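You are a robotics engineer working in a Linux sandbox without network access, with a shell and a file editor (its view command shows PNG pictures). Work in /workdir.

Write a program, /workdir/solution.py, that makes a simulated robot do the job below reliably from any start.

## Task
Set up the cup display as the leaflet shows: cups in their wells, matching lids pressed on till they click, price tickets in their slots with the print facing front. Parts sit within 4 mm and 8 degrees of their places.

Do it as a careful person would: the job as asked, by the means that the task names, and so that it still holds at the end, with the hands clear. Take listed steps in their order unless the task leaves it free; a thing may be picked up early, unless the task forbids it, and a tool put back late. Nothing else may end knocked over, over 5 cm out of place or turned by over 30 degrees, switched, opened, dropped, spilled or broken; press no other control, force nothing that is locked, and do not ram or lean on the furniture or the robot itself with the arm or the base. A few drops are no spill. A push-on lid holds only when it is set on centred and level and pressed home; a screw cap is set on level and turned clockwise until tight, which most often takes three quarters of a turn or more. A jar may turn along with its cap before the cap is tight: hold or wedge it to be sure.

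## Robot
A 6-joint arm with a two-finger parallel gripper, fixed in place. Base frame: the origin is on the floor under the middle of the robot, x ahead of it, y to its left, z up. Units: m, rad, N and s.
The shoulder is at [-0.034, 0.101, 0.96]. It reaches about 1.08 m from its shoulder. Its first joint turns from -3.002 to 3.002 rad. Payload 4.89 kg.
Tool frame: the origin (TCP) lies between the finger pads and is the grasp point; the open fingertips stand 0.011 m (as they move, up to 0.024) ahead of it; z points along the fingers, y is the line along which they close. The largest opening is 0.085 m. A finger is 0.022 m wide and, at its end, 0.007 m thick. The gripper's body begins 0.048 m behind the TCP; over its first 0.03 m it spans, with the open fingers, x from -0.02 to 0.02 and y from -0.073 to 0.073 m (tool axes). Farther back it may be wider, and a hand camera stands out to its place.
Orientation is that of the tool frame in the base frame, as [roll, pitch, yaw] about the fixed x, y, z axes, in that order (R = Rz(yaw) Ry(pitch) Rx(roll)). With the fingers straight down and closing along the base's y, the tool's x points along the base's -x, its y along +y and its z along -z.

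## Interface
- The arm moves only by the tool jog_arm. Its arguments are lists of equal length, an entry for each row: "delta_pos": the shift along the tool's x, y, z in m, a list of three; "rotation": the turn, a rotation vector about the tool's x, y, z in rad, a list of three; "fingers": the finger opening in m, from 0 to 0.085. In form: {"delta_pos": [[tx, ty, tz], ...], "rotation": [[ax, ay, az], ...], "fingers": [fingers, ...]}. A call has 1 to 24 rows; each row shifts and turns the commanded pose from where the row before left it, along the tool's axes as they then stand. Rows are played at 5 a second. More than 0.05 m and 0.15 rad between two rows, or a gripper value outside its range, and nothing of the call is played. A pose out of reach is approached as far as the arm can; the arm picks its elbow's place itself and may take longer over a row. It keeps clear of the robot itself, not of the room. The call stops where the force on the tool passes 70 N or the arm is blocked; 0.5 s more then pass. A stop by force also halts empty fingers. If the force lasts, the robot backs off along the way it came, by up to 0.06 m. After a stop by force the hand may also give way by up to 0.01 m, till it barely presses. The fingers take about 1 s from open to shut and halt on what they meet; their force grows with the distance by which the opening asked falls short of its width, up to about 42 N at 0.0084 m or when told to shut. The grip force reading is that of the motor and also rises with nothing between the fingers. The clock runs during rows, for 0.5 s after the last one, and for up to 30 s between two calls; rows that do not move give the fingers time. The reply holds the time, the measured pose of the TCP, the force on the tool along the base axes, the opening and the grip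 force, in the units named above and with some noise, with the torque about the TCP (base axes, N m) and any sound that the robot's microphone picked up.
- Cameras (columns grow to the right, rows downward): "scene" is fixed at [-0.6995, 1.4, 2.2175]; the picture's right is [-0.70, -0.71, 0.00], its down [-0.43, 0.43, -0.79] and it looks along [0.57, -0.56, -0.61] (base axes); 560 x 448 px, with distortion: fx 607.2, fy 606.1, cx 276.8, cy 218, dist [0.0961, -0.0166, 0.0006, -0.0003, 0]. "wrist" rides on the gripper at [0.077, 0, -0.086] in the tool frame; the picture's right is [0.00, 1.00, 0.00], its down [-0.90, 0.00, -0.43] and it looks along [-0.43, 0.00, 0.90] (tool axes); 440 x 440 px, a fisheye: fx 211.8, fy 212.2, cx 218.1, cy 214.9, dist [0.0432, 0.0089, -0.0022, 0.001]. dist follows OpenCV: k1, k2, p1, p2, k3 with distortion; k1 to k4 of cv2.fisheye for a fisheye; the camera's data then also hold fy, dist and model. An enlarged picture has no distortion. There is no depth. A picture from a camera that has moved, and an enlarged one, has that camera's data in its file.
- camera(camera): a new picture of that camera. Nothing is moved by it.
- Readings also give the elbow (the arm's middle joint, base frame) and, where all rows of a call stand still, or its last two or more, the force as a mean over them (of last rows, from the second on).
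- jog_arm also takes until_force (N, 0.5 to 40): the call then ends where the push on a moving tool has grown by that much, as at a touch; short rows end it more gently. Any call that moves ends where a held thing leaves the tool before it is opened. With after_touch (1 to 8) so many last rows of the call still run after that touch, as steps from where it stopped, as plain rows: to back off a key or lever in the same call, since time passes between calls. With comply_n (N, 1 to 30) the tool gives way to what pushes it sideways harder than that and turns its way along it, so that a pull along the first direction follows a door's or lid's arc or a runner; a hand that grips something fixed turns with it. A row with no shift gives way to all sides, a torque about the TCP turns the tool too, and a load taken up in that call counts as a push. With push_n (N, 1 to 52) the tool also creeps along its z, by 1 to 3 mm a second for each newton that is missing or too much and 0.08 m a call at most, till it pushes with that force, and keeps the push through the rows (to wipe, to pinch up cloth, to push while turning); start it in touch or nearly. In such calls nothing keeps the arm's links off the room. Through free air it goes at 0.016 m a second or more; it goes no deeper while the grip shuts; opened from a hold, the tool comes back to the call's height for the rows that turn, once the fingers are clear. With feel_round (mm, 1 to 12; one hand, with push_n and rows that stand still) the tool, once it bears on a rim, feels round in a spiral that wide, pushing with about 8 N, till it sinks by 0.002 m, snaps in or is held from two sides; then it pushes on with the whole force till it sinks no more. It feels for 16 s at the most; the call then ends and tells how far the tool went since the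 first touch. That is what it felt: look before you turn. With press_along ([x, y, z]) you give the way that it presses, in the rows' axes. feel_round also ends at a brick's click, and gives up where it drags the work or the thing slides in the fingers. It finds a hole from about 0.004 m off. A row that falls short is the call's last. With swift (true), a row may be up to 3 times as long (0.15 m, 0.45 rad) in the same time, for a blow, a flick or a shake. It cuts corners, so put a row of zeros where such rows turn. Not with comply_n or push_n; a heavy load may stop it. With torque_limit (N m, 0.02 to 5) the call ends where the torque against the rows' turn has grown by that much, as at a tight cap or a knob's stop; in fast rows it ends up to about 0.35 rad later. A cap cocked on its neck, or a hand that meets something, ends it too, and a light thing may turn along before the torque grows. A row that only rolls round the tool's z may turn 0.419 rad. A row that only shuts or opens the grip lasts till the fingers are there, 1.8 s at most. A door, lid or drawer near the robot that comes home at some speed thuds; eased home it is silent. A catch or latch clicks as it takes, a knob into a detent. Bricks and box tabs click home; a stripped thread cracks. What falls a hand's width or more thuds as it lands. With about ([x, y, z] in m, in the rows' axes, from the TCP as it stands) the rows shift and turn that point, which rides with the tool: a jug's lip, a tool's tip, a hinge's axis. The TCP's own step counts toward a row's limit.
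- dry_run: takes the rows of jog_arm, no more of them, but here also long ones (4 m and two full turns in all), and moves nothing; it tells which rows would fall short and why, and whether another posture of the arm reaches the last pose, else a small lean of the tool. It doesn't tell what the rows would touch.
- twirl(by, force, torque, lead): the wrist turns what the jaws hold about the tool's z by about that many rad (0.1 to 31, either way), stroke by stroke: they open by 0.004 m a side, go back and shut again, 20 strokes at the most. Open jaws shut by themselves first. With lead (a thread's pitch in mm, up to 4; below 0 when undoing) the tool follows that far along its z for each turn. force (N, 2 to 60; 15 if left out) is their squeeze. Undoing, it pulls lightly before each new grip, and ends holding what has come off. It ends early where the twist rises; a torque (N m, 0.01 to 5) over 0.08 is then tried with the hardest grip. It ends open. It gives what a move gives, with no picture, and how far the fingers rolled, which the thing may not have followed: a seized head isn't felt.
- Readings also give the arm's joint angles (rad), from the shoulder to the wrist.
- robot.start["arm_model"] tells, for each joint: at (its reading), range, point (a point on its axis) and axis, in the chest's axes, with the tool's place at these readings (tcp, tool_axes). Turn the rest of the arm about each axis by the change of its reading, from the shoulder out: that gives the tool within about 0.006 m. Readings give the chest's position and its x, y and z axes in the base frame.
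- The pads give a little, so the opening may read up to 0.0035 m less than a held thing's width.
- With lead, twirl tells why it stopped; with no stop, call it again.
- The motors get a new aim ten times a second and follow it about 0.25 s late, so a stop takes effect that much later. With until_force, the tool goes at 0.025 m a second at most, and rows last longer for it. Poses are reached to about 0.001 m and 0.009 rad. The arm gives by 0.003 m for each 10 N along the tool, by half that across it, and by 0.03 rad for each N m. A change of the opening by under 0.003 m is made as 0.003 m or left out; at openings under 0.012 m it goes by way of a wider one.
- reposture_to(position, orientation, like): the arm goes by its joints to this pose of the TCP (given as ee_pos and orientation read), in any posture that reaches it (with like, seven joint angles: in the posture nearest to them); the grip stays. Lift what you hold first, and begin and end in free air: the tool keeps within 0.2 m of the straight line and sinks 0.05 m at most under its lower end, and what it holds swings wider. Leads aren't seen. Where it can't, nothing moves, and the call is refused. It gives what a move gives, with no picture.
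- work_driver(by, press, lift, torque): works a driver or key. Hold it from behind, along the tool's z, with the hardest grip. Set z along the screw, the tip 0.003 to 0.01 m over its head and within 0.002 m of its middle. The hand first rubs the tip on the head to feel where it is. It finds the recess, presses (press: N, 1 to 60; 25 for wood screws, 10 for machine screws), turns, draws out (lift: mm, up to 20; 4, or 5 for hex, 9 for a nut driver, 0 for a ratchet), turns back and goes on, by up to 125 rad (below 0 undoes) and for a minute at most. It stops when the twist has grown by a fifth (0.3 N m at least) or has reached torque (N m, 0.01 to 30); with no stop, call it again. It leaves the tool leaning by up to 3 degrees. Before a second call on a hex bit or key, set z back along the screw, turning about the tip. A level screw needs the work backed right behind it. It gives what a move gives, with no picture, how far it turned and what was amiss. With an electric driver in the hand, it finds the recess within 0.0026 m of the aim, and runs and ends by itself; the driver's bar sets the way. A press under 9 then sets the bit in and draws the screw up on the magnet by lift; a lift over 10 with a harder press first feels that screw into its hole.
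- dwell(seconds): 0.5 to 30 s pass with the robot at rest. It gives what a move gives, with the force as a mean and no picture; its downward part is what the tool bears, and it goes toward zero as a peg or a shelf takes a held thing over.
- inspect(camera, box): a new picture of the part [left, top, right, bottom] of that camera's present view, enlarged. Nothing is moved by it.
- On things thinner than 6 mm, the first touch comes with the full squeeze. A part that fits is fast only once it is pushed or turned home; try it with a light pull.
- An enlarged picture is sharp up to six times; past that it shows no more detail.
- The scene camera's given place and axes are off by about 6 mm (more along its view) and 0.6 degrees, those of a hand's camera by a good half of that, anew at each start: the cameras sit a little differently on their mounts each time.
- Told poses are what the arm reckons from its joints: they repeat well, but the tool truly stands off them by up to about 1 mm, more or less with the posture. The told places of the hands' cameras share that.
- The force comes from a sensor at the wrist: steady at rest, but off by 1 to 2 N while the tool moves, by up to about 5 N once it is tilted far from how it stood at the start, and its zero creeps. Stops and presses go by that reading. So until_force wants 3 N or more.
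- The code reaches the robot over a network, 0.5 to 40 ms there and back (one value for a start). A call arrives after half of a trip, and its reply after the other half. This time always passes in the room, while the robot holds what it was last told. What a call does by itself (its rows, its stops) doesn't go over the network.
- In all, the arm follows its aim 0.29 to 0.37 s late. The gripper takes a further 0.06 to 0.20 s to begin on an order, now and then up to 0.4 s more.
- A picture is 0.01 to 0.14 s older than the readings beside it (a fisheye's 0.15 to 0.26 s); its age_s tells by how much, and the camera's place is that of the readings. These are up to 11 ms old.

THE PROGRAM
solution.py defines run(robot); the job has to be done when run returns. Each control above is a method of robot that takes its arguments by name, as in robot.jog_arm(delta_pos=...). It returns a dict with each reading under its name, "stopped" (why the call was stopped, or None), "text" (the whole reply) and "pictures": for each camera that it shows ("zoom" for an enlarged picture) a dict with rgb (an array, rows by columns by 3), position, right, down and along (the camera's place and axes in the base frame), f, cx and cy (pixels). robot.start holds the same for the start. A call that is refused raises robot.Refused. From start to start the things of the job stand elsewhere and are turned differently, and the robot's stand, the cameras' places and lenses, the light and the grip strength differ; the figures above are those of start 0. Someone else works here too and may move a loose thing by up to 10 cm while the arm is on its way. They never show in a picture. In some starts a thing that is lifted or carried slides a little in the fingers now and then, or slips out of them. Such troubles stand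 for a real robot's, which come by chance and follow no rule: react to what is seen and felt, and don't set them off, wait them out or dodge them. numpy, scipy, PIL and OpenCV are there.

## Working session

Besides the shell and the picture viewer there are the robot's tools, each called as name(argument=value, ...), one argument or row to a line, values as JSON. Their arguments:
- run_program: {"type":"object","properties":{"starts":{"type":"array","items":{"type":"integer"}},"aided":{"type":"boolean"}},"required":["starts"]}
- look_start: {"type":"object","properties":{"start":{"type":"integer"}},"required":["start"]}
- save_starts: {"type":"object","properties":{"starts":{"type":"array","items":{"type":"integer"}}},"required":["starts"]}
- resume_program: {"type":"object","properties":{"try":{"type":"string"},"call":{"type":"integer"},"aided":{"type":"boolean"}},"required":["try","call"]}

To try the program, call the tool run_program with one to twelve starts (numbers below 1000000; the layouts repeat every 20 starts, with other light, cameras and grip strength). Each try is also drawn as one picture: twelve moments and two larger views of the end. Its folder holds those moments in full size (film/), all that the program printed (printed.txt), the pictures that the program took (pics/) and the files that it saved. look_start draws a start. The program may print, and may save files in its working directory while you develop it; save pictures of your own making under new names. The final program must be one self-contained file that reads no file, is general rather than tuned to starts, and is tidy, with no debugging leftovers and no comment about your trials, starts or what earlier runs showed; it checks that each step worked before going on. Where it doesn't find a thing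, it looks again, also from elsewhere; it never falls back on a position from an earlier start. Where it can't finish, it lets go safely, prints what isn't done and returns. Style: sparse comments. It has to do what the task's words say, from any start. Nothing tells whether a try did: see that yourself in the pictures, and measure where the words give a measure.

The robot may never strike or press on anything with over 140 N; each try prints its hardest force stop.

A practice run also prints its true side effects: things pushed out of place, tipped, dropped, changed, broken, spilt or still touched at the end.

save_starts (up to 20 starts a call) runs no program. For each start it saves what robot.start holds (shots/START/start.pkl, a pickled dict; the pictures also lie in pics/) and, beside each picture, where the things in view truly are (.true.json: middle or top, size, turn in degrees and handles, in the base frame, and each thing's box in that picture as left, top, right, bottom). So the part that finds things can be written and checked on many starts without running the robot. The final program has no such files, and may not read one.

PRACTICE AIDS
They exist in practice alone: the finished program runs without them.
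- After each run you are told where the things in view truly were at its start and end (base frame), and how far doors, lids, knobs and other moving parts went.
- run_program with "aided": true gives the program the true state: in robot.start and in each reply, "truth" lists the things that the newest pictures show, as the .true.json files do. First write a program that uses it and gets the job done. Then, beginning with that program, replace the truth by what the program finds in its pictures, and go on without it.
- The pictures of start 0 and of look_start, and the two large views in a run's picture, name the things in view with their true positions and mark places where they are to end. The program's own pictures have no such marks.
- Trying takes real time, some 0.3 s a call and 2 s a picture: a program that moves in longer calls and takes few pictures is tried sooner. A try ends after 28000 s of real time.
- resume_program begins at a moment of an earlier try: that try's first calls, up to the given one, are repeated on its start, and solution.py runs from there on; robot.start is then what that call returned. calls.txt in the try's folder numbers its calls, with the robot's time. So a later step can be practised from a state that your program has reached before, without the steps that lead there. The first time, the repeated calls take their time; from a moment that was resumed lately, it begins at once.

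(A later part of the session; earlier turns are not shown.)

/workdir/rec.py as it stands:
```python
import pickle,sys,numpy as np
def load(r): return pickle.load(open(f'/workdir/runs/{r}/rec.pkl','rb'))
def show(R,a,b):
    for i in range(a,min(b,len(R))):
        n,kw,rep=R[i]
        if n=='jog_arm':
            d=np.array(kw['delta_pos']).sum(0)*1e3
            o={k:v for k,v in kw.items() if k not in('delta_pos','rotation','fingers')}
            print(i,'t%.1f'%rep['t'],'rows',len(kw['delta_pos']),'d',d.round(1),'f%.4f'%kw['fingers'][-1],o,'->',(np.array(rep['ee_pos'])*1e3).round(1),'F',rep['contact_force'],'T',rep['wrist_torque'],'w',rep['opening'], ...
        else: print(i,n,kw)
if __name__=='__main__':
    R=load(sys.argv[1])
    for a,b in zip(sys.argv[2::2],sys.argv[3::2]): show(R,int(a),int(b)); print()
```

```bash
cd /workdir && cat src/e_scout.py src/z_debug.py
```

```text
class Scout:
    """Takes the hand's camera about and keeps what is known of the table up to date."""

    def __init__(self, table):
        self.table, self.arm = table, table.arm
        self.lens = View(self.arm.reply["pictures"]["wrist"])
        self.told_camera = self.arm.pose.inverse @ self.lens.told
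        self.mount, self.white = np.zeros(6), np.ones(3)

    @property
    def camera_in_hand(self):
        return self.told_camera @ Pose(self.mount[:3], turn(self.mount[3:]))

    def view_of(self, picture):
        return View(picture, self.mount, self.arm.pose, self.arm.opening, self.white)

    def zoom(self, point, half):
        """An enlarged picture that reaches this far round the point."""
        local = (self.arm.pose @ self.camera_in_hand).inverse(point)
        reach = np.arctan(half / np.linalg.norm(local)) * self.lens.focal[0] * 1.05
        middle = np.clip(self.lens.project_local(local), reach, self.lens.size - reach)
        box = np.clip(np.r_[middle - reach, middle + reach], 0, np.tile(self.lens.size, 2))
        reply = self.arm.call("inspect", camera="wrist", box=[int(round(v)) for v in box])
        return self.view_of(reply["pictures"]["zoom"])

    def look(self, point, half, askew, distance, slant, lean):
        """Looks at the point from about this heading, distance and slant, as near as reach and room allow."""
        yaw = self.table.facing + askew
        outward = wrap(np.arctan2(point[1], point[0]) - yaw)
        changes = product((0, 0.25, 0.5, 1), (0, 0.15, -0.15, 0.3, -0.3), (0, 0.03, 0.06, 0.12))
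        for share, tilt, farther in sorted(changes, key=lambda c: c[0] * abs(outward) + abs(c[1]) + 5 * c[2]):
            axes = hand_axes(yaw + share * outward, lean + tilt)
            sight = hand_axes(yaw + share * outward, slant + tilt)[:, 2]
            hand = Pose(point - sight * (distance + farther) - axes @ self.camera_in_hand.p, axes)
            if self.table.allows(hand) and self.table.safe_height(hand, hand, WIDE_OPEN) < hand.p[2]:
                self.table.travel(hand, WIDE_OPEN)
                return self.zoom(point, half)
        raise Trouble("there is no place to look from")

    def overview(self, x, y, askew=0.0):
        slant, lean = (0.15, 0.0) if askew else (0.5, 0.25)
        return self.look(self.table.origin([x, y, 0]), 0.2, askew, 0.33, slant, lean)

    def in_front(self, view, skip=None):
        """The known parts that stand before the camera."""
        return [part for part in self.table.parts if part is not skip and part.pose is not None
                and (part.pose.p - view.camera.p) @ view.camera.R[:, 2] > 0.05]

    def cover(self, view, skip=None, point=None):
        """Where the hand and the known parts stand in the picture; with a point, only what is before it."""
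        table = self.table
        depth = np.inf if point is None else np.linalg.norm(point - view.camera.p)
        solids = [part.pose(part.points) for part in self.in_front(view, skip)
                  if np.linalg.norm(part.pose.p - view.camera.p) < depth
                  and not (skip and skip.kind == "lid" and part is table.cups[skip.index])]
        if point is not None:
            solids += [block.solid(table.board) for block in table.fixtures() if block.screens(point, view.camera.p)]
        return view.hand_mask | view.silhouette(*solids, grow=4)

    # The stand

    def spot_stand(self):
        """Yields guesses at the stand's pose, from wide pictures taken at one place after another."""
        table = self.table
        for x, y in ((0.60, 0.05), (0.66, 0.22), (0.66, -0.1), (0.5, 0.05), (0.5, 0.3), (0.5, -0.2)):
            with suppress(*SETBACKS):
                table.travel(Pose(np.array([x, y, table.board + 0.34]), hand_axes(0, 0.25)), WIDE_OPEN)
                view = self.view_of(self.arm.call("camera", camera="wrist")["pictures"]["wrist"])
                yield from white_oblongs(view, table.board, table.empty_wells)

    def measure_stand(self, calibrate):
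        """Fits the stand, and the camera's mount if asked, to four close views; says whether that worked."""
        table, views, hidden = self.table, [], []
        for y, side, lean in ((0.1, 1, 0.3), (-0.08, 1, 0.0), (-0.1, -1, 0.3), (0.08, -1, 0.0)):
            slant = lean + (0.05 if table.held else 0.3)
            views.append(self.look(table.stand([-0.02, y, UPPER_TIER]), 0.11, side * np.pi / 2, 0.24, slant, lean))
            if table.held:
                table.held.pose = self.arm.pose @ table.held.in_hand
            hidden.append(self.cover(views[-1]))
        views.append(self.overview(-0.06, 0))
        hidden.append(self.cover(views[-1]))
        wells = table.empty_wells
        leads = [slide_stand(view, table.stand, wells, mask) for view, mask in zip(views, hidden)]
        reaches = (6, 9, 5, 3, 2)
        stand, mount, support = fit_stand(views, table.stand, self.mount, reaches, calibrate, wells, hidden, leads)
        if support < 0.6:
            return False
        table.move_stand(stand)
        if calibrate:
            self.mount, self.white = mount, white_of(views, stand)
        return True

    def find_stand(self, calibrate=False):
        table = self.table
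        known = [] if table.stand is None else [table.stand]
        for guess in chain(known, self.spot_stand()):
            table.move_stand(guess)
            with suppress(*SETBACKS):
                if self.measure_stand(calibrate):
                    return
        if known:
            table.move_stand(known[0])
        raise Trouble("the stand was not found")

    def sees_stand(self, view):
        """Whether the view bears out that the stand is where it was."""
        stand = self.table.stand
        local, at, normals, found = match_stand(view, stand, 5, self.table.empty_wells, self.cover(view))
        if len(local) < 12:
            return True
        errors = abs(((view.project(stand(local)) - at) * normals).sum(1)) / view.scale(stand(local.mean(0)))
        return (found & (errors < 0.0008)).mean() > 0.4

    # The parts

    def survey(self):
        self.find_stand(calibrate=True)
        views = [self.overview(-0.06, -0.32)]
        views += [self.look(self.table.origin([-0.15, y, 0.02]), 0.11, 0, 0.25, 0.7, 0.3) for y in (-0.13, 0, 0.13)]
        views.append(self.overview(-0.06, 0.32))
        for part in self.table.parts:
            self.recognise(part, views)
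        for view in views:
            self.note_clutter(view)

    def board_scale(self, view):
        return view.scale(view.on_level(view.size / 2, self.table.board))

    def unexplained(self, view, parts):
        """The pixels on which none of these parts lies."""
        solids = [part.pose(part.points) for part in parts]
        return view.silhouette(*solids, grow=int(self.board_scale(view) * 0.003) + 1) == 0

    def strays(self, view, part):
        """The blobs of the part's colour that no other known part accounts for."""
        alike = [other for other in self.in_front(view, part)
                 if abs(wrap(np.radians(HUES[other.index] - HUES[part.index]))) < 0.9]
        return view.blobs((view.labels == part.index) & self.unexplained(view, alike), self.board_scale(view))

    def note_clutter(self, view):
        """Coloured things that are no known part become obstacles, until they are seen anew or prove to be a part."""
        table, scale = self.table, self.board_scale(view)
        known = [part.pose.p for part in table.parts if part.pose is not None]
        table.clutter = [block for block in table.clutter if all(block.distance(point) > 0 for point in known)
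                         and not view.inside(view.project(block.pose.p), block.radius * view.scale(block.pose.p))]
        mask = ((view.labels >= 0) & self.unexplained(view, self.in_front(view))).astype(np.uint8)
        for blob in view.blobs(cv2.morphologyEx(mask, cv2.MORPH_OPEN, disc(scale * 0.01)), scale):
            points = view.on_level(cv2.findNonZero(blob)[:, 0].astype(float), table.board + 0.03)
            centre, radius = cv2.minEnclosingCircle(points[:, :2].astype(np.float32))
            middle = np.r_[centre, table.board + 0.03]
            if 0.012 < radius < 0.06 and not table.on_stand(middle):
                table.clutter.append(Block(upright(middle), (0, 0), radius + 0.008, table.board + 0.062, True))

    def recognise(self, part, views):
        """Looks among the stray blobs for the part standing upright on the board or in the rack."""
        table = self.table
        in_rack = part.kind == "ticket"
        part.floor = table.board + RACK_TOP if in_rack else -np.inf
        height = table.board + part.height / 2 + RACK_FLOOR * in_rack
        yaws = table.facing + np.radians(np.arange(-90, 90, 10)) if in_rack else [0]
        best, best_score = None, 0.5
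        for view in views:
            for blob in self.strays(view, part):
                reach, middle = blob_extent(blob), view.on_level(blob_middle(blob), height)
                poses = [centred_on(view, part, upright(middle, yaw), reach) for yaw in yaws]
                costs = misfit(view, part, poses, reach)
                if costs.min() > 1.3 or table.on_stand(middle):
                    continue
                pixels = np.clip(0.003 * view.scale(middle), 3, 10)
                fit = fit_part(part, poses[costs.argmin()], [view], (0.005, 0.005, 0.0004, 0.002, 0.002, 0.1),
                               reaches=(pixels, pixels * 0.7, 2.5, 2, 2))
                score = fit.support + 0.35 - 0.7 * misfit(view, part, [fit.pose], reach)[0]
                if score > best_score and fit.shown > 0.25 and coloured(view, part, fit.pose):
                    best, best_score = (fit.pose, view), score
        if best is None:
            return False
        part.pose = read_print(part, best[0], [best[1]], upright_only=True) if in_rack else best[0]
        part.home = part.home or part.pose
        return True

    def locate(self, part, point, centred=False):
        """Looks closely from three sides for the part near the point, however it lies."""
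        table = self.table
        views = [self.look(point, 0.07, askew, 0.24, 0.55, 0.2) for askew in (1.3, 0, -1.3)]
        place = table.place_of(part)
        guesses = [place] if np.linalg.norm(place.p - point) < 0.04 else []
        if self.recognise(part, views):
            if support_of(part, part.pose, views, [self.cover(view, part, part.pose.p) for view in views]) > 0.8:
                part.pose = right_way_round(part, part.pose, views)
                return True
            guesses.append(part.pose)
            part.forget()
        blobs = [min(self.strays(view, part), default=None,
                     key=lambda blob: np.linalg.norm(blob_middle(blob) - view.project(point))) for view in views]
        seeing = [view for view, blob in zip(views, blobs) if blob is not None]
        blobs = [blob for blob in blobs if blob is not None]
        middle, miss = triangulate(seeing, [blob_middle(blob) for blob in blobs]) if len(blobs) > 1 else (point, np.inf)
        level = table.level_at(middle)
        part.floor = level if level > table.board else -np.inf
        if miss < 0.025 and abs(middle[2] - table.board - 0.04) < 0.07:
            if not centred and np.linalg.norm(middle - point) > 0.04:
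                return self.locate(part, middle, centred=True)
            guesses += likely_poses(part, seeing, blobs, middle)
        hidden = [self.cover(view, part, middle) for view in views]
        poses = [fit_part(part, guess, views, [0.005] * 3 + [0.2] * 3, hidden=hidden, reaches=(12, 8, 5, 3, 2, 2)).pose
                 for guess in guesses]
        best_support = LEAST_SUPPORT[part.kind]
        for pose in poses:
            below_board = table.board - pose(part.points)[:, 2].min()
            shows_colour = any(coloured(view, part, pose, mask) for view, mask in zip(views, hidden))
            if below_board < BOARD_THICKNESS + 0.003 and shows_colour:
                support = support_of(part, pose, views, hidden) - 0.15 * (below_board > 0.003)
                if support > best_support:
                    part.pose, best_support = levelled(part, right_way_round(part, pose, views), level), support
        return part.pose is not None

    def search(self, part):
        """Looks for a part whose place is not known: round where it was last seen, then all over the table."""
        table = self.table
        place = table.place_of(part).p
        last = place if part.last_seen is None else part.last_seen
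        if part.last_seen is not None and np.linalg.norm(last - place) < 0.04 and self.locate(part, place):
            return
        near = table.origin.inverse(last)[:2]
        spots = sorted(product((-0.12, 0.1), (-0.38, -0.13, 0.13, 0.38)), key=lambda spot: np.linalg.norm(spot - near))
        tried = []
        for spot, askew in [(near, 0), (near, -np.pi / 2), *product(spots, [0]), *product(spots, [-np.pi / 2])]:
            with suppress(Trouble):
                view = self.overview(*spot, askew)
                points = [view.on_level(blob_middle(blob), table.board + 0.015) for blob in self.strays(view, part)]
                for point in sorted(points, key=lambda point: np.linalg.norm(point - last))[:3]:
                    if sum(np.linalg.norm(point - other) < 0.03 for other in tried) < 2:
                        tried.append(point)
                        if self.locate(part, point):
                            self.note_clutter(view)
                            return
        raise Trouble("it was not found")

    def confirm(self, part, trusted):
        """Measures a resting part from where the hand is; says whether it is there."""
        view = self.zoom(part.pose.p, 0.045 if part.kind == "ticket" else 0.075)
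        for attempt in range(2):
            spread, axes = (0.004, 0.004, 0.003 if part.kind == "ticket" else 0.0004, 0.001, 0.001, 0.05), np.eye(3)
            if part.stands_on_edge(part.pose):
                spread, axes = (0.004, 0.004, 0.0004, 0.003, 0.05, 0.05), part.pose.R
            fit = fit_part(part, part.pose, [view], spread, axes, hidden=[self.cover(view, part, part.pose.p)],
                           reaches=(9, 6, 4, 2.5, 2))
            if fit.support > (LEAST_SUPPORT[part.kind] if trusted or coloured(view, part, fit.pose) else 0.85):
                part.pose = fit.pose
                if part.kind != "ticket":
                    self.note_clutter(view)
                return True
            if trusted:
                return True
            if attempt or part.kind == "ticket" or not self.recognise(part, [view]):
                return False

    def front_view(self, y, half):
        return self.look(self.table.stand([-0.05, y, 0.035]), half, 0, 0.15 + half, 0.85, 0.45)

    def seated(self, part, view):
        """Whether the view shows the part in its place."""
        table = self.table
        place = table.place_of(part)
        part.floor = table.level_at(place.p)
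        ticket = part.kind == "ticket"
        spread = (0.001, 0.003, 0.003, 0.1, 0.03, 0.02) if ticket else (0.002, 0.002, 0.001, 0.02, 0.02, 0.002)
        fit = fit_outline(part, place, [view], spread, place.R, hidden=[self.cover(view, part, place.p)],
                          reaches=(10, 7, 4, 2.5, 2), by_colour=ticket)
        pose = read_print(part, fit.pose, [view]) if ticket else fit.pose
        if fit.support > LEAST_SUPPORT[part.kind] and coloured(view, part, pose) and table.in_place(part, pose):
            part.pose = pose
            return True
        return False

    def leans(self, ticket, view):
        """Whether the top of a ticket that was seen in its slot stands too far to the front or back."""
        tops = np.array([pose(UP * ticket.height / 2) for pose in (ticket.pose, self.table.place_of(ticket))])
        return np.ptp(view.project(tops)[:, 1]) > 0.0015 * view.scale(tops[0])




import pickle as _pk, time as _tm, os as _os, traceback as _tb
np.set_printoptions(precision=2, suppress=True, linewidth=200)
_REC = []
_LINES = []
def _log(*a): _LINES.append(' '.join(str(x) for x in a))
_print = print
def print(*a):
    _log('>>', *a); _print(' '.join(str(x) for x in a)[:110])
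class _Rec:
    def __init__(s, r): s._r = r; s.start = r.start; s.Refused = r.Refused; _REC.append(('start', {}, dict(r.start)))
    def __getattr__(s, n):
        f = getattr(s._r, n)
        def g(**kw):
            rep = f(**kw)
            if n == 'dry_run':
                if 'would fall short' not in rep: return rep
                _log('   ! dry', len(_REC) - 1, rep['text'][:200])
            _REC.append((n, kw, dict(rep)))
            if rep.get('stopped') and 'as much as was asked' not in rep['stopped'] or rep.get('heard'):
                _log('   !', len(_REC) - 1, rep.get('t'), rep.get('ee_pos'), (rep.get('stopped') or '')[:60], rep.get('heard'))
            return rep
        return g
def _wrap(cls, name, fmt, before=lambda *a: None):
    f = getattr(cls, name)
    def g(self, *a, **k):
        pre = before(self, *a); n = len(_FITS)
        r = f(self, *a, **k)
        try: _log('  [%d %.0fs] %s' % (len(_REC) - 1, self.arm.reply['t'], name), fmt(self, r, pre, _FITS[n:], *a))
        except Exception as e: _log('  logerr', name, repr(e))
        return r
    setattr(cls, name, g)
_FITS = []
_fo = fit_outline
def fit_outline(*a, **k):
    f = _fo(*a, **k); _FITS.append(f); return f
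_fp = fit_part
def fit_part(*a, **k):
    n = len(_FITS); f = _fp(*a, **k); _FITS[n:] = [f]; return f
_fs = fit_stand
def fit_stand(*a, **k):
    r = _fs(*a, **k); len(a[0]) > 1 and _log('     fit_stand', _ps(r[0]), 'sup %.2f' % r[2]); return r
def _tw(a, b): t = a.twist_to(b); return '%s %s' % (t[:3] * 1e3, np.degrees(t[3:]).round(1))
def _ps(p): return None if p is None else '%s %s' % (p.p * 1e3, np.degrees(turn_vector(p.R)).round(1))
def _sup(F): return [round(float(f.support), 2) for f in F]
_wrap(Scout, 'survey', lambda s, r, pre, F: '%s mount %s white %s\n' % (_ps(s.table.stand), s.mount * 1e3, s.white * 100) + ' '.join('%s:%s' % (p.name[0] + p.kind[0], None if p.pose is None else (p.pose.p[:2] * 1e3).round().astype(int)) for p in s.table.parts) + ' clutter %s' % [((b.pose.p[:2] * 1e3).round().tolist(), round(b.radius * 1e3)) for b in s.table.clutter])
_wrap(Scout, 'confirm', lambda s, r, pre, F, p, t: '%s %s sup %s %s' % (p.name, r, _sup(F), _ps(F[-1].pose)))
_wrap(Scout, 'search', lambda s, r, pre, F, p: '%s %s' % (p.name, _ps(p.pose)))
_wrap(Scout, 'locate', lambda s, r, pre, F, p, pt: '%s at %s %s sup %s %s' % (p.name, pt * 1e3, r, _sup(F), _ps(p.pose)))
_wrap(Scout, 'sees_stand', lambda s, r, pre, F, v: r)
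_wrap(Job, 'pick', lambda s, r, pre, F, p, lr: '%s w %.4f f %.0f yaw %.0f lean %.0f final %s in_hand %s' % (p.name, s.arm.opening, s.arm.reply['finger_force'], np.degrees(heading_of(s.arm.pose.R)[0]), -np.degrees(heading_of(s.arm.pose.R)[1][1]), s.grasp and s.grasp.final, _ps(p.in_hand)))
_wrap(Job, 'close_on', lambda s, r, pre, F, g, rise: '%s w %.4f rise %.0f' % (r, s.arm.opening, rise * 1e3))
_wrap(Job, 'weigh_grip', lambda s, r, pre, F, p: '%s w %.4f sup %s change %s' % (r[1], s.arm.opening, _sup(F), _tw(pre, p.in_hand)), lambda s, p: p.in_hand)
_wrap(Job, 'sink', lambda s, r, pre, F, p, g, *a: 'short %.1f off %s F %s' % (r * 1e3, ((s.arm.pose @ p.in_hand).p - s.table.place_of(p).p)[:2] * 1e3, s.arm.reply['contact_force']))
_wrap(Job, 'square_up', lambda s, r, pre, F, p: 'w %.4f' % s.arm.opening)
_wrap(Job, 'set_down', lambda s, r, pre, F, p, g: _ps(g))
_wrap(Job, 'press_home', lambda s, r, pre, F, p: '%s calls %d' % (p.snapped, len(_REC) - pre), lambda s, p: len(_REC))
_wrap(Scout, 'seated', lambda s, r, pre, F, p, v: '%s %s sup %.2f %s' % (p.name, r, F[-1].support, _tw(s.table.place_of(p), F[-1].pose)))
_wrap(Table, 'in_the_open', lambda s, r, pre, F, p: 'DETOUR %s' % _ps(p))
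_wrap(Scout, 'leans', lambda s, r, pre, F, p, v: '%s %.2f' % (r, 1e3 * np.diff(v.project(np.array([q(UP * p.height / 2) for q in (s.table.place_of(p), p.pose)]))[:, 1])[0] / v.scale(p.pose.p)))
_wrap(Job, 'straighten', lambda s, r, pre, F, p: 'calls %d' % (len(_REC) - pre), lambda s, p: len(_REC))
_run = run
def run(robot):
    t = _tm.process_time()
    try: _run(_Rec(robot))
    except Exception: _log(_tb.format_exc()); raise
    finally:
        _log('cpu %.1f s' % (_tm.process_time() - t))
        open('log.txt', 'w').write('\n'.join(_LINES) + '\n')
        _pk.dump(_REC, open('rec.pkl', 'wb'))

_so = support_of
def support_of(*a):
    n = len(_FITS); r = _so(*a); _FITS[n:] = [Fit(a[1], -r, 1)]; return r
_DROP = {'ticket': 0.3, 'lid': 0.3, 'cup': 0.15}
_TIP = 0
_ASIDE = {'ticket': 0, 'lid': 0, 'cup': 0}
_carry = Job.carry
def _carry2(self, part, pose):
    arm, table = self.arm, self.table
    if not hasattr(self, 'rng'):
        self.rng = np.random.default_rng(int(np.asarray(arm.robot.start['pictures']['wrist']['rgb']).sum())); self.dropped = set()
    if part not in self.dropped:
        self.dropped.add(part)
        if self.rng.random() < _ASIDE[part.kind]:
            spots = [(0.105, 0.30), (0.11, -0.30), (-0.05, 0.445), (0.10, 0.38), (-0.12, -0.45), (0.10, -0.22)]
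            x, y = spots[self.rng.integers(len(spots))]
            g = table.origin([x, y, 0]) + UP * (part.height / 2 + 0.012)
            for yaw in (0, np.pi / 2, -np.pi / 2):
                goal = Pose(g, turn(UP * yaw) @ (arm.pose @ part.in_hand).R)
                if table.allows(goal @ part.in_hand.inverse):
                    _carry(self, part, goal); arm.feel(-UP * 0.035, 3); self.let_go(part); part.pose = part.home
                    raise Trouble('INJECTED aside at %s' % (g * 1e3))
        if self.rng.random() < _DROP[part.kind]:
            goal, start = pose @ part.in_hand.inverse, arm.aim
            height = table.safe_height(start, goal, arm.fingers)
            a, b = [p.shifted(UP * max(height - p.p[2], 0)) for p in (start, goal)]
            s, tight = self.rng.uniform(-0.2, 0.9), arm.fingers
            if s < 0: arm.move(between(start, a, (s + 0.5) / 0.5), step=0.035)
            else: arm.move(a, between(a, b, s), step=0.035)
            arm.move(*([a] if s < 0 else []), between(a, b, min(max(s, 0) + 0.3, 1)), fingers=self.grasp.slack + 0.008, step=0.035, rest=2)
            arm.grip(tight)
            raise Trouble('INJECTED drop at %.2f' % s)
    _carry(self, part, pose)
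Job.carry = _carry2

_let_go = Job.let_go
def _let_go2(self, part):
    arm = self.arm
    if _TIP and part.kind == 'ticket' and self.grasp.thin and self.grasp.final and not hasattr(part, 'tipped') and self.rng.random() < _TIP:
        part.tipped = True
        part.pose, part.in_hand = arm.pose @ part.in_hand, None
        side, far = self.rng.choice([-1, 1]), self.rng.uniform(0, 0.0009)
        home = arm.aim
        arm.move(home.shifted(np.array([-side * far, 0, 0.001])), rest=2, free=False); arm.feel(-UP * 0.004, 3)
        arm.grip(0.012)
        arm.move(home.shifted(UP * 0.009), rest=1); arm.move(home.shifted(np.array([side * 0.0075, 0, 0.009])), step=0.002, rest=2); arm.rise(0.04)
        _log('   TIPPED', side, far)
        return
    _let_go(self, part)
Job.let_go = _let_go2

_SHIFT = 0
_install = Job.install
def _install2(self, part, lr):
    if hasattr(self, 'rng') and not self.failures[part] and self.rng.random() < _SHIFT:
        d = np.r_[self.rng.uniform(-0.001, 0.001), self.rng.choice([-1, 1]) * self.rng.uniform(0.0015, 0.006), 0]
        self.table.move_stand(self.table.stand.shifted(d)); _log('   SHIFTED', part.name, d * 1e3)
    _install(self, part, lr)
Job.install = _install2
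```

```bash
cd /workdir && grep -n "red" runs/032_start10/log.txt | head -60; echo; sed -n '/red lid/,$p' runs/032_start10/log.txt | head -120
```

```text
45:  [120 200s] confirm red cup True sup [0.89] [469.89 257.11 753.24] [0.  0.  0.2]
47:  [123 206s] pick red cup w 0.0397 f 37 yaw -90 lean -0 final True in_hand [-0.09 -0.   25.26] [-127.3 -127.3    0. ]
51:  [133 220s] seated red cup True sup 0.83 [-0.3  -0.51  0.59] [ 0.2 -0.2 -0. ]
112:  [279 463s] confirm red lid True sup [0.96] [ 639.27 -377.43  737.68] [0. 0. 0.]
114:  [282 470s] pick red lid w 0.0448 f 36 yaw -100 lean -0 final True in_hand [ 0.13  0.   18.72] [-127.3 -127.3    0. ]
115:>> red lid: INJECTED drop at 0.88
116:  [295 494s] locate red lid at [671.14  48.53 748.46] True sup [0.86, 0.9, 0.89, 0.88, 0.89, 0.89, -0.89, -0.9, -0.89, -0.9, -0.89, -0.89] [651.3   51.53 771.96] [ 34.8 176.6   0. ]
117:  [295 494s] search red lid [651.3   51.53 771.96] [ 34.8 176.6   0. ]
118:>> red lid: the hand has no room to take it
128:  [318 539s] locate red lid at [668.81  51.67 748.46] True sup [0.78, 0.7, 0.78, 0.7, 0.77, 0.7, -0.9, -0.9, -0.91, -0.91, -0.9, -0.91] [651.49  51.31 771.96] [ 20.2 178.9   0. ]
129:  [318 539s] search red lid [651.49  51.31 771.96] [ 20.2 178.9   0. ]
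130:>> red lid: the hand has no room to take it
131:  [326 555s] locate red lid at [669.13  51.75 748.46] True sup [0.79, 0.9, 0.91, 0.79, 0.78, 0.89, -0.88, -0.92, -0.92, -0.88, -0.87, -0.91] [651.22  51.43 771.96] [  46.9 -173.8   -0. ]
132:  [326 555s] search red lid [651.22  51.43 771.96] [  46.9 -173.8   -0. ]
133:  [328 560s] confirm red lid True sup [0.89] [651.48  51.45 772.15] [  47.1 -173.7    0. ]
135:  [337 580s] locate red lid at [651.48  51.45 772.15] True sup [0.47, 0.46, 0.82, 0.88, 0.88, 0.83, 0.81, 0.87, -0.85, -0.88, -0.88, -0.85, -0.85, -0.88] [651.31  51.41 771.96] [-46.2 174.   -0. ]
136:  [339 588s] confirm red lid True sup [0.98] [651.28  51.49 772.08] [-46.3 173.9   0. ]
138:  [342 597s] pick red lid w 0.0448 f 36 yaw 90 lean -0 final False in_hand [ 0.07  0.   19.12] [-0. -0. 90.]
141:  [351 619s] confirm red lid True sup [1.0] [470.04 256.84 737.84] [180.    0.1  -0.1]
143:  [356 632s] pick red lid w 0.0448 f 37 yaw -90 lean -52 final False in_hand [-11.73  -0.    21.36] [-40.3 -40.3  83.3]
146:  [365 649s] confirm red lid True sup [0.96] [469.71 256.92 755.43] [89.9  0.   0.1]
148:  [369 657s] pick red lid w 0.0448 f 36 yaw -90 lean -43 final True in_hand [-0.59 -0.   18.48] [-99.6 -99.6  43.2]
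180:>> red lid: it does not go in
181:  [459 780s] locate red cup at [620.89  84.57 775.11] False sup [0.35, 0.36, 0.26, 0.31, 0.3, 0.26, 0.28, -0.38, -0.36, -0.33, -0.32, -0.33, -0.28, -0.29] None
182:  [473 805s] locate red cup at [619.4   82.77 789.01] False sup [0.35, 0.37, 0.32, 0.32, 0.35, 0.28, 0.28, -0.37, -0.36, -0.35, -0.32, -0.37, -0.29, -0.27] None
183:  [473 805s] locate red cup at [647.09  81.07 748.48] False sup [0.35, 0.37, 0.32, 0.32, 0.35, 0.28, 0.28, -0.37, -0.36, -0.35, -0.32, -0.37, -0.29, -0.27] None
184:  [479 817s] locate red cup at [469.79  85.8  748.48] False sup [0.13, 0.0, 0.14, 0.32, 0.14, 0.12, 0.15] None
185:  [493 843s] locate red cup at [619.77  82.92 788.56] False sup [0.34, 0.38, 0.33, 0.32, 0.35, 0.28, 0.27, -0.34, -0.38, -0.34, -0.37, -0.35, -0.31, -0.29] None
186:  [493 843s] locate red cup at [619.77  72.24 748.48] False sup [0.34, 0.38, 0.33, 0.32, 0.35, 0.28, 0.27, -0.34, -0.38, -0.34, -0.37, -0.35, -0.31, -0.29] None
187:  [499 856s] locate red cup at [463.57  78.98 748.48] False sup [0.11, 0.0, 0.0, 0.0, 0.13, 0.11] None
188:  [505 868s] locate red cup at [ 349.41 -103.56  748.48] False sup [0.08] None
189:  [521 894s] locate red cup at [619.9   82.61 789.15] False sup [0.34, 0.33, 0.44, 0.33, 0.33, 0.29, 0.29, -0.36, -0.33, -0.46, -0.39, -0.32, -0.31, -0.29] None
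190:  [521 894s] locate red cup at [665.56  76.93 748.48] False sup [0.34, 0.33, 0.44, 0.33, 0.33, 0.29, 0.29, -0.36, -0.33, -0.46, -0.39, -0.32, -0.31, -0.29] None
191:  [537 922s] locate red cup at [619.31  82.82 788.02] False sup [0.36, 0.43, 0.3, 0.31, 0.33, 0.28, 0.28, -0.36, -0.45, -0.33, -0.35, -0.34, -0.33, -0.28] None
192:  [537 922s] locate red cup at [666.66 124.66 748.48] False sup [0.36, 0.43, 0.3, 0.31, 0.33, 0.28, 0.28, -0.36, -0.45, -0.33, -0.35, -0.34, -0.33, -0.28] None
193:  [543 934s] locate red cup at [ 319.73 -283.42  748.48] False sup [0.15, 0.12, 0.12, 0.11, 0.2, 0.11] None
194:  [559 963s] locate red cup at [621.4   82.04 787.66] False sup [0.33, 0.33, 0.45, 0.32, 0.35, 0.29, 0.29, -0.37, -0.33, -0.46, -0.32, -0.34, -0.29, -0.33] None
195:  [559 963s] locate red cup at [666.53  45.22 748.48] False sup [0.33, 0.33, 0.45, 0.32, 0.35, 0.29, 0.29, -0.37, -0.33, -0.46, -0.32, -0.34, -0.29, -0.33] None
196:  [569 979s] locate red cup at [ 725.53 -323.55  748.48] False sup [0.43, 0.38, 0.34, 0.39, 0.37, 0.36, 0.26, 0.38, 0.25, -0.42, -0.4, -0.36, -0.27, -0.38, -0.28] None
197:  [575 992s] locate red cup at [ 326.13 -464.59  748.48] False sup [0.14, 0.12, 0.12, 0.12, 0.1, 0.14] None
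198:  [581 1004s] locate red cup at [ 310.73 -463.56  748.48] False sup [0.16, 0.15, 0.15, 0.15, 0.17, 0.12] None
199:  [596 1036s] locate red cup at [619.83  82.77 788.53] False sup [0.33, 0.31, 0.39, 0.31, 0.36, 0.28, 0.27, -0.35, -0.34, -0.39, -0.34, -0.35, -0.32, -0.28] None
200:  [596 1036s] locate red cup at [607.33  69.25 748.48] False sup [0.33, 0.31, 0.39, 0.31, 0.36, 0.28, 0.27, -0.35, -0.34, -0.39, -0.34, -0.35, -0.32, -0.28] None
201:  [608 1057s] locate red cup at [846.45   7.77 798.55] False sup [0.18, 0.18, 0.18, 0.19, 0.18, 0.17] None
202:  [608 1057s] locate red cup at [893.39   8.37 748.48] False sup [0.18, 0.18, 0.18, 0.19, 0.18, 0.17] None
203:  [616 1073s] locate red cup at [395.94 -82.06 748.48] False sup [0.04] None
204:  [622 1085s] locate red cup at [371.09 -81.12 748.48] False sup [] None
205:  [637 1116s] locate red cup at [620.22  82.85 787.83] False sup [0.35, 0.31, 0.37, 0.31, 0.29, 0.34, 0.29, -0.35, -0.33, -0.37, -0.34, -0.31, -0.34, -0.33] None
206:  [637 1116s] locate red cup at [605.54 101.65 748.48] False sup [0.35, 0.31, 0.37, 0.31, 0.29, 0.34, 0.29, -0.35, -0.33, -0.37, -0.34, -0.31, -0.34, -0.33] None
207:  [650 1144s] locate red cup at [868.33  41.78 787.54] False sup [0.15, 0.16, 0.12, 0.14, 0.18, 0.14] None
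208:  [650 1144s] locate red cup at [884.71  67.49 748.48] False sup [0.15, 0.16, 0.12, 0.14, 0.18, 0.14] None
209:  [656 1152s] locate red cup at [885.26  46.33 748.48] False sup [0.23, 0.24, 0.35, 0.24, 0.25, 0.21] None
210:  [664 1169s] locate red cup at [ 396.03 -261.67  748.48] False sup [] None
211:  [670 1180s] locate red cup at [ 717.2  -331.38  748.48] False sup [0.32, 0.4, 0.42, 0.43, 0.36, 0.32, 0.28, 0.35, 0.35, -0.43, -0.39, -0.34, -0.29, -0.34, -0.34] None
212:  [683 1201s] locate red cup at [ 415.16 -563.66  748.48] False sup [0.14] None
213:  [691 1214s] locate red cup at [ 397.43 -435.75  748.48] False sup [0.14] None
214:  [697 1227s] locate red cup at [ 372.55 -442.76  748.48] False sup [0.15] None
215:>> red cup: it was not found
216:  [703 1238s] locate red cup at [620.89  84.57 775.11] False sup [0.36, 0.39, 0.29, 0.29, 0.33, 0.26, 0.26, -0.38, -0.42, -0.29, -0.32, -0.33, -0.27, -0.32] None
217:  [717 1263s] locate red cup at [619.31  82.71 789.23] False sup [0.34, 0.43, 0.31, 0.34, 0.31, 0.26, 0.24, -0.35, -0.45, -0.33, -0.35, -0.33, -0.29, -0.29] None

  [279 463s] confirm red lid True sup [0.96] [ 639.27 -377.43  737.68] [0. 0. 0.]
  [282 470s] close_on True w 0.0448 rise 70
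  [282 470s] pick red lid w 0.0448 f 36 yaw -100 lean -0 final True in_hand [ 0.13  0.   18.72] [-127.3 -127.3    0. ]
>> red lid: INJECTED drop at 0.88
  [295 494s] locate red lid at [671.14  48.53 748.46] True sup [0.86, 0.9, 0.89, 0.88, 0.89, 0.89, -0.89, -0.9, -0.89, -0.9, -0.89, -0.89] [651.3   51.53 771.96] [ 34.8 176.6   0. ]
  [295 494s] search red lid [651.3   51.53 771.96] [ 34.8 176.6   0. ]
>> red lid: the hand has no room to take it
  [297 502s] confirm yellow lid True sup [1.0] [ 465.43 -377.35  737.54] [0.  0.  0.4]
  [300 509s] close_on True w 0.0422 rise 66
  [300 509s] pick yellow lid w 0.0422 f 37 yaw -90 lean -0 final True in_hand [ 0.33 -0.   18.96] [-127.3 -127.3    0. ]
  [302 514s] weigh_grip True w 0.0422 sup [0.97, 0.97] change [ 0.16  0.75 -0.45] [ 0.  -0.6 -0. ]
  [302 514s] sees_stand True
  [305 519s] sink short 0.4 off [ 0.56 -0.02] F [-0.3, -0.4, 1.3]
   ! 306 520.5 [0.6206, 0.1515, 0.8059]  snap
  [310 525s] seated yellow lid True sup 0.99 [-0.49  0.4  -0.67] [-0.4 -0.2  0. ]
  [310 525s] press_home True calls 0
  [318 539s] locate red lid at [668.81  51.67 748.46] True sup [0.78, 0.7, 0.78, 0.7, 0.77, 0.7, -0.9, -0.9, -0.91, -0.91, -0.9, -0.91] [651.49  51.31 771.96] [ 20.2 178.9   0. ]
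  [318 539s] search red lid [651.49  51.31 771.96] [ 20.2 178.9   0. ]
>> red lid: the hand has no room to take it
  [326 555s] locate red lid at [669.13  51.75 748.46] True sup [0.79, 0.9, 0.91, 0.79, 0.78, 0.89, -0.88, -0.92, -0.92, -0.88, -0.87, -0.91] [651.22  51.43 771.96] [  46.9 -173.8   -0. ]
  [326 555s] search red lid [651.22  51.43 771.96] [  46.9 -173.8   -0. ]
  [328 560s] confirm red lid True sup [0.89] [651.48  51.45 772.15] [  47.1 -173.7    0. ]
  [330 566s] close_on False w 0.0595 rise 60
  [337 580s] locate red lid at [651.48  51.45 772.15] True sup [0.47, 0.46, 0.82, 0.88, 0.88, 0.83, 0.81, 0.87, -0.85, -0.88, -0.88, -0.85, -0.85, -0.88] [651.31  51.41 771.96] [-46.2 174.   -0. ]
  [339 588s] confirm red lid True sup [0.98] [651.28  51.49 772.08] [-46.3 173.9   0. ]
  [342 597s] close_on True w 0.0448 rise 60
  [342 597s] pick red lid w 0.0448 f 36 yaw 90 lean -0 final False in_hand [ 0.07  0.   19.12] [-0. -0. 90.]
  [345 605s] weigh_grip True w 0.0448 sup [0.99, 0.99] change [0.98 0.52 0.08] [-0.2 -0.5 -0. ]
  [349 613s] set_down [470.12 257.7  737.96] [180.   0.   0.]
  [351 619s] confirm red lid True sup [1.0] [470.04 256.84 737.84] [180.    0.1  -0.1]
  [356 632s] close_on True w 0.0448 rise 60
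  [356 632s] pick red lid w 0.0448 f 37 yaw -90 lean -52 final False in_hand [-11.73  -0.    21.36] [-40.3 -40.3  83.3]
  [358 636s] weigh_grip True w 0.0448 sup [0.97, 0.97] change [-0.34  1.   -0.29] [-0.  -0.2 -0. ]
  [362 644s] set_down [470.12 257.7  756.26] [90.  0.  0.]
  [365 649s] confirm red lid True sup [0.96] [469.71 256.92 755.43] [89.9  0.   0.1]
  [369 657s] close_on True w 0.0448 rise 60
  [369 657s] pick red lid w 0.0448 f 36 yaw -90 lean -43 final True in_hand [-0.59 -0.   18.48] [-99.6 -99.6  43.2]
  [371 661s] weigh_grip True w 0.0448 sup [0.53, 0.96] change [ 1.12  0.17 -3.84] [ 0.3  2.5 -0. ]
  [371 661s] sees_stand True
  [375 666s] sink short 4.4 off [0.5  0.71] F [0.3, -1.8, 2.3]
  [378 669s] weigh_grip True w 0.0448 sup [0.95, 1.0] change [-0.51 -0.02 -0.12] [-0.   0.8  0. ]
  [378 669s] sees_stand True
  [381 673s] sink short 5.1 off [0.85 0.48] F [0.6, -1.9, 1.6]
  [384 676s] weigh_grip True w 0.0448 sup [0.92, 0.97] change [-0.08 -0.01 -0.04] [-0.1 -0.   0. ]
  [384 676s] sees_stand True
  [387 679s] sink short 5.4 off [-0.64  0.15] F [0.4, -2.0, 2.0]
     fit_stand [620.86 -17.1  733.48] [ 0.1  0.  -0. ] sup 0.99
  [402 708s] weigh_grip True w 0.0448 sup [0.79, 0.92] change [ 2.55  0.12 -1.34] [-0.   4.5  0. ]
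  [402 708s] sees_stand True
  [405 712s] sink short 4.9 off [-0.13  0.47] F [0.7, -2.2, 1.9]
  [408 715s] weigh_grip True w 0.0448 sup [0.91, 0.99] change [-0.14  0.09 -0.43] [ 0.  -0.4 -0. ]
  [408 715s] sees_stand True
  [411 719s] sink short 4.8 off [0.29 1.58] F [0.6, -2.2, 1.8]
  [414 721s] weigh_grip True w 0.0448 sup [0.96, 0.95] change [-0.03  0.06  0.23] [-0.   0.3  0. ]
  [414 721s] sees_stand True
  [419 727s] sink short 5.0 off [-0.11 -0.54] F [0.9, -2.2, 2.1]
  [422 730s] weigh_grip True w 0.0448 sup [0.65, 0.93] change [ 1.16  0.02 -2.41] [ 0.1 -2.5 -0. ]
  [422 730s] sees_stand True
  [427 736s] sink short 5.0 off [1.38 1.48] F [0.5, -2.1, 2.4]
  [430 739s] weigh_grip True w 0.0448 sup [0.89, 0.85] change [-0.53 -0.03  0.3 ] [ 0.   0.4 -0. ]
  [430 739s] sees_stand True
  [435 745s] sink short 5.3 off [-0.82 -1.21] F [0.9, -2.4, 2.6]
  [438 747s] weigh_grip True w 0.0448 sup [0.93, 0.72] change [-0.07 -0.03  0.52] [-0.   0.4  0. ]
  [438 747s] sees_stand True
  [441 751s] sink short 5.1 off [ 1.58 -1.25] F [0.8, -2.7, 2.2]
  [444 754s] weigh_grip True w 0.0448 sup [0.96, 0.74] change [-0.4  -0.04  0.43] [-0.   0.6  0. ]
  [444 754s] sees_stand True
  [447 758s] sink short 5.4 off [-1.26  1.46] F [0.9, -2.5, 2.1]
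>> red lid: it does not go in
  [459 780s] locate red cup at [620.89  84.57 775.11] False sup [0.35, 0.36, 0.26, 0.31, 0.3, 0.26, 0.28, -0.38, -0.36, -0.33, -0.32, -0.33, -0.28, -0.29] None
  [473 805s] locate red cup at [619.4   82.77 789.01] False sup [0.35, 0.37, 0.32, 0.32, 0.35, 0.28, 0.28, -0.37, -0.36, -0.35, -0.32, -0.37, -0.29, -0.27] None
  [473 805s] locate red cup at [647.09  81.07 748.48] False sup [0.35, 0.37, 0.32, 0.32, 0.35, 0.28, 0.28, -0.37, -0.36, -0.35, -0.32, -0.37, -0.29, -0.27] None
  [479 817s] locate red cup at [469.79  85.8  748.48] False sup [0.13, 0.0, 0.14, 0.32, 0.14, 0.12, 0.15] None
  [493 843s] locate red cup at [619.77  82.92 788.56] False sup [0.34, 0.38, 0.33, 0.32, 0.35, 0.28, 0.27, -0.34, -0.38, -0.34, -0.37, -0.35, -0.31, -0.29] None
  [493 843s] locate red cup at [619.77  72.24 748.48] False sup [0.34, 0.38, 0.33, 0.32, 0.35, 0.28, 0.27, -0.34, -0.38, -0.34, -0.37, -0.35, -0.31, -0.29] None
  [499 856s] locate red cup at [463.57  78.98 748.48] False sup [0.11, 0.0, 0.0, 0.0, 0.13, 0.11] None
  [505 868s] locate red cup at [ 349.41 -103.56  748.48] False sup [0.08] None
  [521 894s] locate red cup at [619.9   82.61 789.15] False sup [0.34, 0.33, 0.44, 0.33, 0.33, 0.29, 0.29, -0.36, -0.33, -0.46, -0.39, -0.32, -0.31, -0.29] None
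  [521 894s] locate red cup at [665.56  76.93 748.48] False sup [0.34, 0.33, 0.44, 0.33, 0.33, 0.29, 0.29, -0.36, -0.33, -0.46, -0.39, -0.32, -0.31, -0.29] None
  [537 922s] locate red cup at [619.31  82.82 788.02] False sup [0.36, 0.43, 0.3, 0.31, 0.33, 0.28, 0.28, -0.36, -0.45, -0.33, -0.35, -0.34, -0.33, -0.28] None
  [537 922s] locate red cup at [666.66 124.66 748.48] False sup [0.36, 0.43, 0.3, 0.31, 0.33, 0.28, 0.28, -0.36, -0.45, -0.33, -0.35, -0.34, -0.33, -0.28] None
  [543 934s] locate red cup at [ 319.73 -283.42  748.48] False sup [0.15, 0.12, 0.12, 0.11, 0.2, 0.11] None
  [559 963s] locate red cup at [621.4   82.04 787.66] False sup [0.33, 0.33, 0.45, 0.32, 0.35, 0.29, 0.29, -0.37, -0.33, -0.46, -0.32, -0.34, -0.29, -0.33] None
  [559 963s] locate red cup at [666.53  45.22 748.48] False sup [0.33, 0.33, 0.45, 0.32, 0.35, 0.29, 0.29, -0.37, -0.33, -0.46, -0.32, -0.34, -0.29, -0.33] None
  [569 979s] locate red cup at [ 725.53 -323.55  748.48] False sup [0.43, 0.38, 0.34, 0.39, 0.37, 0.36, 0.26, 0.38, 0.25, -0.42, -0.4, -0.36, -0.27, -0.38, -0.28] None
  [575 992s] locate red cup at [ 326.13 -464.59  748.48] False sup [0.14, 0.12, 0.12, 0.12, 0.1, 0.14] None
  [581 1004s] locate red cup at [ 310.73 -463.56  748.48] False sup [0.16, 0.15, 0.15, 0.15, 0.17, 0.12] None
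  [596 1036s] locate red cup at [619.83  82.77 788.53] False sup [0.33, 0.31, 0.39, 0.31, 0.36, 0.28, 0.27, -0.35, -0.34, -0.39, -0.34, -0.35, -0.32, -0.28] None
  [596 1036s] locate red cup at [607.33  69.25 748.48] False sup [0.33, 0.31, 0.39, 0.31, 0.36, 0.28, 0.27, -0.35, -0.34, -0.39, -0.34, -0.35, -0.32, -0.28] None
  [608 1057s] locate red cup at [846.45   7.77 798.55] False sup [0.18, 0.18, 0.18, 0.19, 0.18, 0.17] None
  [608 1057s] locate red cup at [893.39   8.37 748.48] False sup [0.18, 0.18, 0.18, 0.19, 0.18, 0.17] None
  [616 1073s] locate red cup at [395.94 -82.06 748.48] False sup [0.04] None
  [622 1085s] locate red cup at [371.09 -81.12 748.48] False sup [] None
  [637 1116s] locate red cup at [620.22  82.85 787.83] False sup [0.35, 0.31, 0.37, 0.31, 0.29, 0.34, 0.29, -0.35, -0.33, -0.37, -0.34, -0.31, -0.34, -0.33] None
  [637 1116s] locate red cup at [605.54 101.65 748.48] False sup [0.35, 0.31, 0.37, 0.31, 0.29, 0.34, 0.29, -0.35, -0.33, -0.37, -0.34, -0.31, -0.34, -0.33] None
  [650 1144s] locate red cup at [868.33  41.78 787.54] False sup [0.15, 0.16, 0.12, 0.14, 0.18, 0.14] None
  [650 1144s] locate red cup at [884.71  67.49 748.48] False sup [0.15, 0.16, 0.12, 0.14, 0.18, 0.14] None
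  [656 1152s] locate red cup at [885.26  46.33 748.48] False sup [0.23, 0.24, 0.35, 0.24, 0.25, 0.21] None
  [664 1169s] locate red cup at [ 396.03 -261.67  748.48] False sup [] None
  [670 1180s] locate red cup at [ 717.2  -331.38  748.48] False sup [0.32, 0.4, 0.42, 0.43, 0.36, 0.32, 0.28, 0.35, 0.35, -0.43, -0.39, -0.34, -0.29, -0.34, -0.34] None
  [683 1201s] locate red cup at [ 415.16 -563.66  748.48] False sup [0.14] None
  [691 1214s] locate red cup at [ 397.43 -435.75  748.48] False sup [0.14] None
  [697 1227s] locate red cup at [ 372.55 -442.76  748.48] False sup [0.15] None
>> red cup: it was not found
  [703 1238s] locate red cup at [620.89  84.57 775.11] False sup [0.36, 0.39, 0.29, 0.29, 0.33, 0.26, 0.26, -0.38, -0.42, -0.29, -0.32, -0.33, -0.27, -0.32] None
  [717 1263s] locate red cup at [619.31  82.71 789.23] False sup [0.34, 0.43, 0.31, 0.34, 0.31, 0.26, 0.24, -0.35, -0.45, -0.33, -0.35, -0.33, -0.29, -0.29] None
  [717 1263s] locate red cup at [647.45  81.26 748.48] False sup [0.34, 0.43, 0.31, 0.34, 0.31, 0.26, 0.24, -0.35, -0.45, -0.33, -0.35, -0.33, -0.29, -0.29] None
  [723 1276s] locate red cup at [469.86  88.04 748.48] False sup [0.16, 0.16, 0.0, 0.0, 0.1, 0.1] None
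  [737 1302s] locate red cup at [619.68  82.82 788.7 ] False sup [0.34, 0.42, 0.3, 0.28, 0.25, 0.31, 0.28, -0.35, -0.43, -0.35, -0.33, -0.27, -0.34, -0.31] None
  [737 1302s] locate red cup at [619.73  72.28 748.48] False sup [0.34, 0.42, 0.3, 0.28, 0.25, 0.31, 0.28, -0.35, -0.43, -0.35, -0.33, -0.27, -0.34, -0.31] None
  [743 1315s] locate red cup at [464.85  79.56 748.48] False sup [0.16, 0.0, 0.39, 0.11, 0.2, 0.44, 0.1] None
  [749 1327s] locate red cup at [ 349.67 -102.67  748.48] False sup [0.08] None
  [765 1354s] locate red cup at [619.94  82.48 789.21] False sup [0.35, 0.3, 0.41, 0.36, 0.31, 0.28, 0.26, -0.36, -0.32, -0.43, -0.43, -0.33, -0.28, -0.31] None
  [765 1354s] locate red cup at [665.06  76.89 748.48] False sup [0.35, 0.3, 0.41, 0.36, 0.31, 0.28, 0.26, -0.36, -0.32, -0.43, -0.43, -0.33, -0.28, -0.31] None
  [781 1382s] locate red cup at [619.67  82.89 787.76] False sup [0.35, 0.42, 0.31, 0.33, 0.37, 0.29, 0.25, -0.36, -0.44, -0.32, -0.35, -0.37, -0.29, -0.28] None
  [781 1382s] locate red cup at [666.62 124.39 748.48] False sup [0.35, 0.42, 0.31, 0.33, 0.37, 0.29, 0.25, -0.36, -0.44, -0.32, -0.35, -0.37, -0.29, -0.28] None
  [787 1394s] locate red cup at [ 321.83 -286.09  748.48] False sup [0.16, 0.15, 0.16, 0.15, 0.2, 0.14] None
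  [803 1423s] locate red cup at [621.1   81.88 788.03] False sup [0.34, 0.42, 0.3, 0.34, 0.32, 0.28, 0.25, -0.35, -0.47, -0.32, -0.35, -0.34, -0.31, -0.3] None
  [803 1423s] locate red cup at [665.96  46.17 748.48] False sup [0.34, 0.42, 0.3, 0.34, 0.32, 0.28, 0.25, -0.35, -0.47, -0.32, -0.35, -0.34, -0.31, -0.3] None
  [813 1439s] locate red cup at [ 724.04 -323.38  748.48] False sup [0.46, 0.37, 0.36, 0.4, 0.36, 0.35, 0.23, 0.37, 0.4, -0.41, -0.36, -0.38, -0.26, -0.37, -0.42] None
```

```bash
cd /workdir && cat replay.py ed.py pv.py t30.py
```

```text
import sys,os,numpy as np,cv2,pickle
from rec import load
from pv import pic,sheet
class Stop(BaseException): pass
class Robot:
    class Refused(Exception): pass
    def __init__(s,R,stop): s.R=R; s.start=R[0][2]; s.i=0; s.stop=stop
    def __getattr__(s,n):
        def g(**kw):
            if s.i>=s.stop: raise Stop()
            if n=='dry_run' and s.R[s.i+1][0]!=n: return {}
            s.i+=1
            assert s.R[s.i][0]==n,(s.i,n,s.R[s.i][0])
            return s.R[s.i][2]
        return g
def state(run,stop):
    """the job's data after call stop, from the run's own program, put into the present code"""
    f=f'/workdir/tmp/state_{run}_{stop}.pkl'
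    R=load(run)
    if not os.path.exists(f):
        ns={'__name__':'old'}; import types; m=types.ModuleType('old'); sys.modules['old']=m; ns=m.__dict__
        exec(compile(open(f'/workdir/runs/{run}/solution.py').read(),'old','exec'),ns); ns['_print']=lambda *a:None
        job=ns['Job'](Robot(R,stop))
        try: job.work()
        except Stop: pass
        P=lambda p: None if p is None else (p.p,p.R)
        t=job.table
        d=dict(stand=P(t.stand),origin=P(t.origin),mount=job.scout.mount,white=job.scout.white,
               parts=[(P(p.pose),P(p.home),p.last_seen,P(p.in_hand),p.floor,p.placed) for p in t.parts],
               clutter=[(P(b.pose),b.half,b.radius,b.top,b.loose) for b in t.clutter])
        pickle.dump(d,open(f,'wb'))
    d=pickle.load(open(f,'rb'))
    import dev as D
    Q=lambda p: None if p is None else D.Pose(*p)
    job=D.Job(D.FakeRobot(R)); t=job.table; t.stand=Q(d['stand']); t.origin=Q(d['origin']); job.scout.mount=d['mount']; job.scout.white=d['white']
    for p,s in zip(t.parts,d['parts']): p.pose,p.home,p.last_seen,p.in_hand,p.floor,p.placed=Q(s[0]),Q(s[1]),s[2],Q(s[3]),s[4],s[5]
    t.clutter=[D.Block(Q(b[0]),*b[1:]) for b in d['clutter']]
    return job,R,[t.stand,d['mount'],d['white']]
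import os; os.chdir('/workdir')
H,V,A,T,S,J,Z=['src/%s.py'%n for n in 'a_head b_vision c_arm d_table e_scout f_job z_debug'.split()]
def sub(f,a,b,n=1):
    s=open(f).read(); assert s.count(a)>=1,(f,a); open(f,'w').write(s.replace(a,b) if n==0 else s.replace(a,b,n))
def between(f,a,b,new):
    s=open(f).read(); i=s.index(a); j=s.index(b,i); open(f,'w').write(s[:i]+new+s[j:])
import sys,cv2,numpy as np
from rec import load
def pic(R,i):
    p=R[i][2]['pictures']; k='zoom' if 'zoom' in p else list(p)[0]
    return p[k]
def sheet(ims,out,cols=3,scale=1.0,labels=None):
    ims=[cv2.resize(np.ascontiguousarray(im[...,:3]).astype(np.uint8),(int(440*scale),int(440*scale)),interpolation=cv2.INTER_AREA) for im in ims]
    for k,im in enumerate(ims):
        if labels: cv2.putText(im,str(labels[k]),(4,16),0,0.5,(0,0,0),3); cv2.putText(im,str(labels[k]),(4,16),0,0.5,(255,255,255),1)
    while len(ims)%cols: ims.append(np.zeros_like(ims[0]))
    g=np.vstack([np.hstack(ims[i:i+cols]) for i in range(0,len(ims),cols)])
    cv2.imwrite(out,g[...,::-1])
if __name__=='__main__':
    ims=[];labs=[];R=None
    for a in sys.argv[3:]:
        if '_start' in a: R=load(a); name=a
        else: ims.append(pic(R,int(a))['rgb']); labs.append(name[3:]+' '+a)
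    sheet(ims,'/workdir/tmp/v.png',int(sys.argv[1]),float(sys.argv[2]),labs)
from dev import *
from replay import state
import time
def show(p,missed):
    t=time.time(); g=tb.plan(p,None,0.002,missed); h=g.goal@g.in_hand.inverse
    print('  ',p.name,'final',g.final,'pick',np.degrees(heading_of(g.hand.R)[0]).round(),np.degrees(heading_of(g.hand.R)[1]).round(),g.touches_down,'put',np.degrees(heading_of(h.R)[0]).round(),np.degrees(heading_of(h.R)[1]).round(),(g.goal.p*1e3).round(),g.goal.R[:,2],'%.1fs'%(time.time()-t)); return g
for run,call,name in (('025_start5',349,'green ticket'),('025_start8',276,'green ticket')):
    job,R,cal=state(run,call); tb=job.table; p=[q for q in tb.parts if q.name==name][0]; print(run); missed=[]
    for k in range(5):
        try: g=show(p,missed)
        except Trouble as e: print(e); break
        missed.append(g.hand.R)
```

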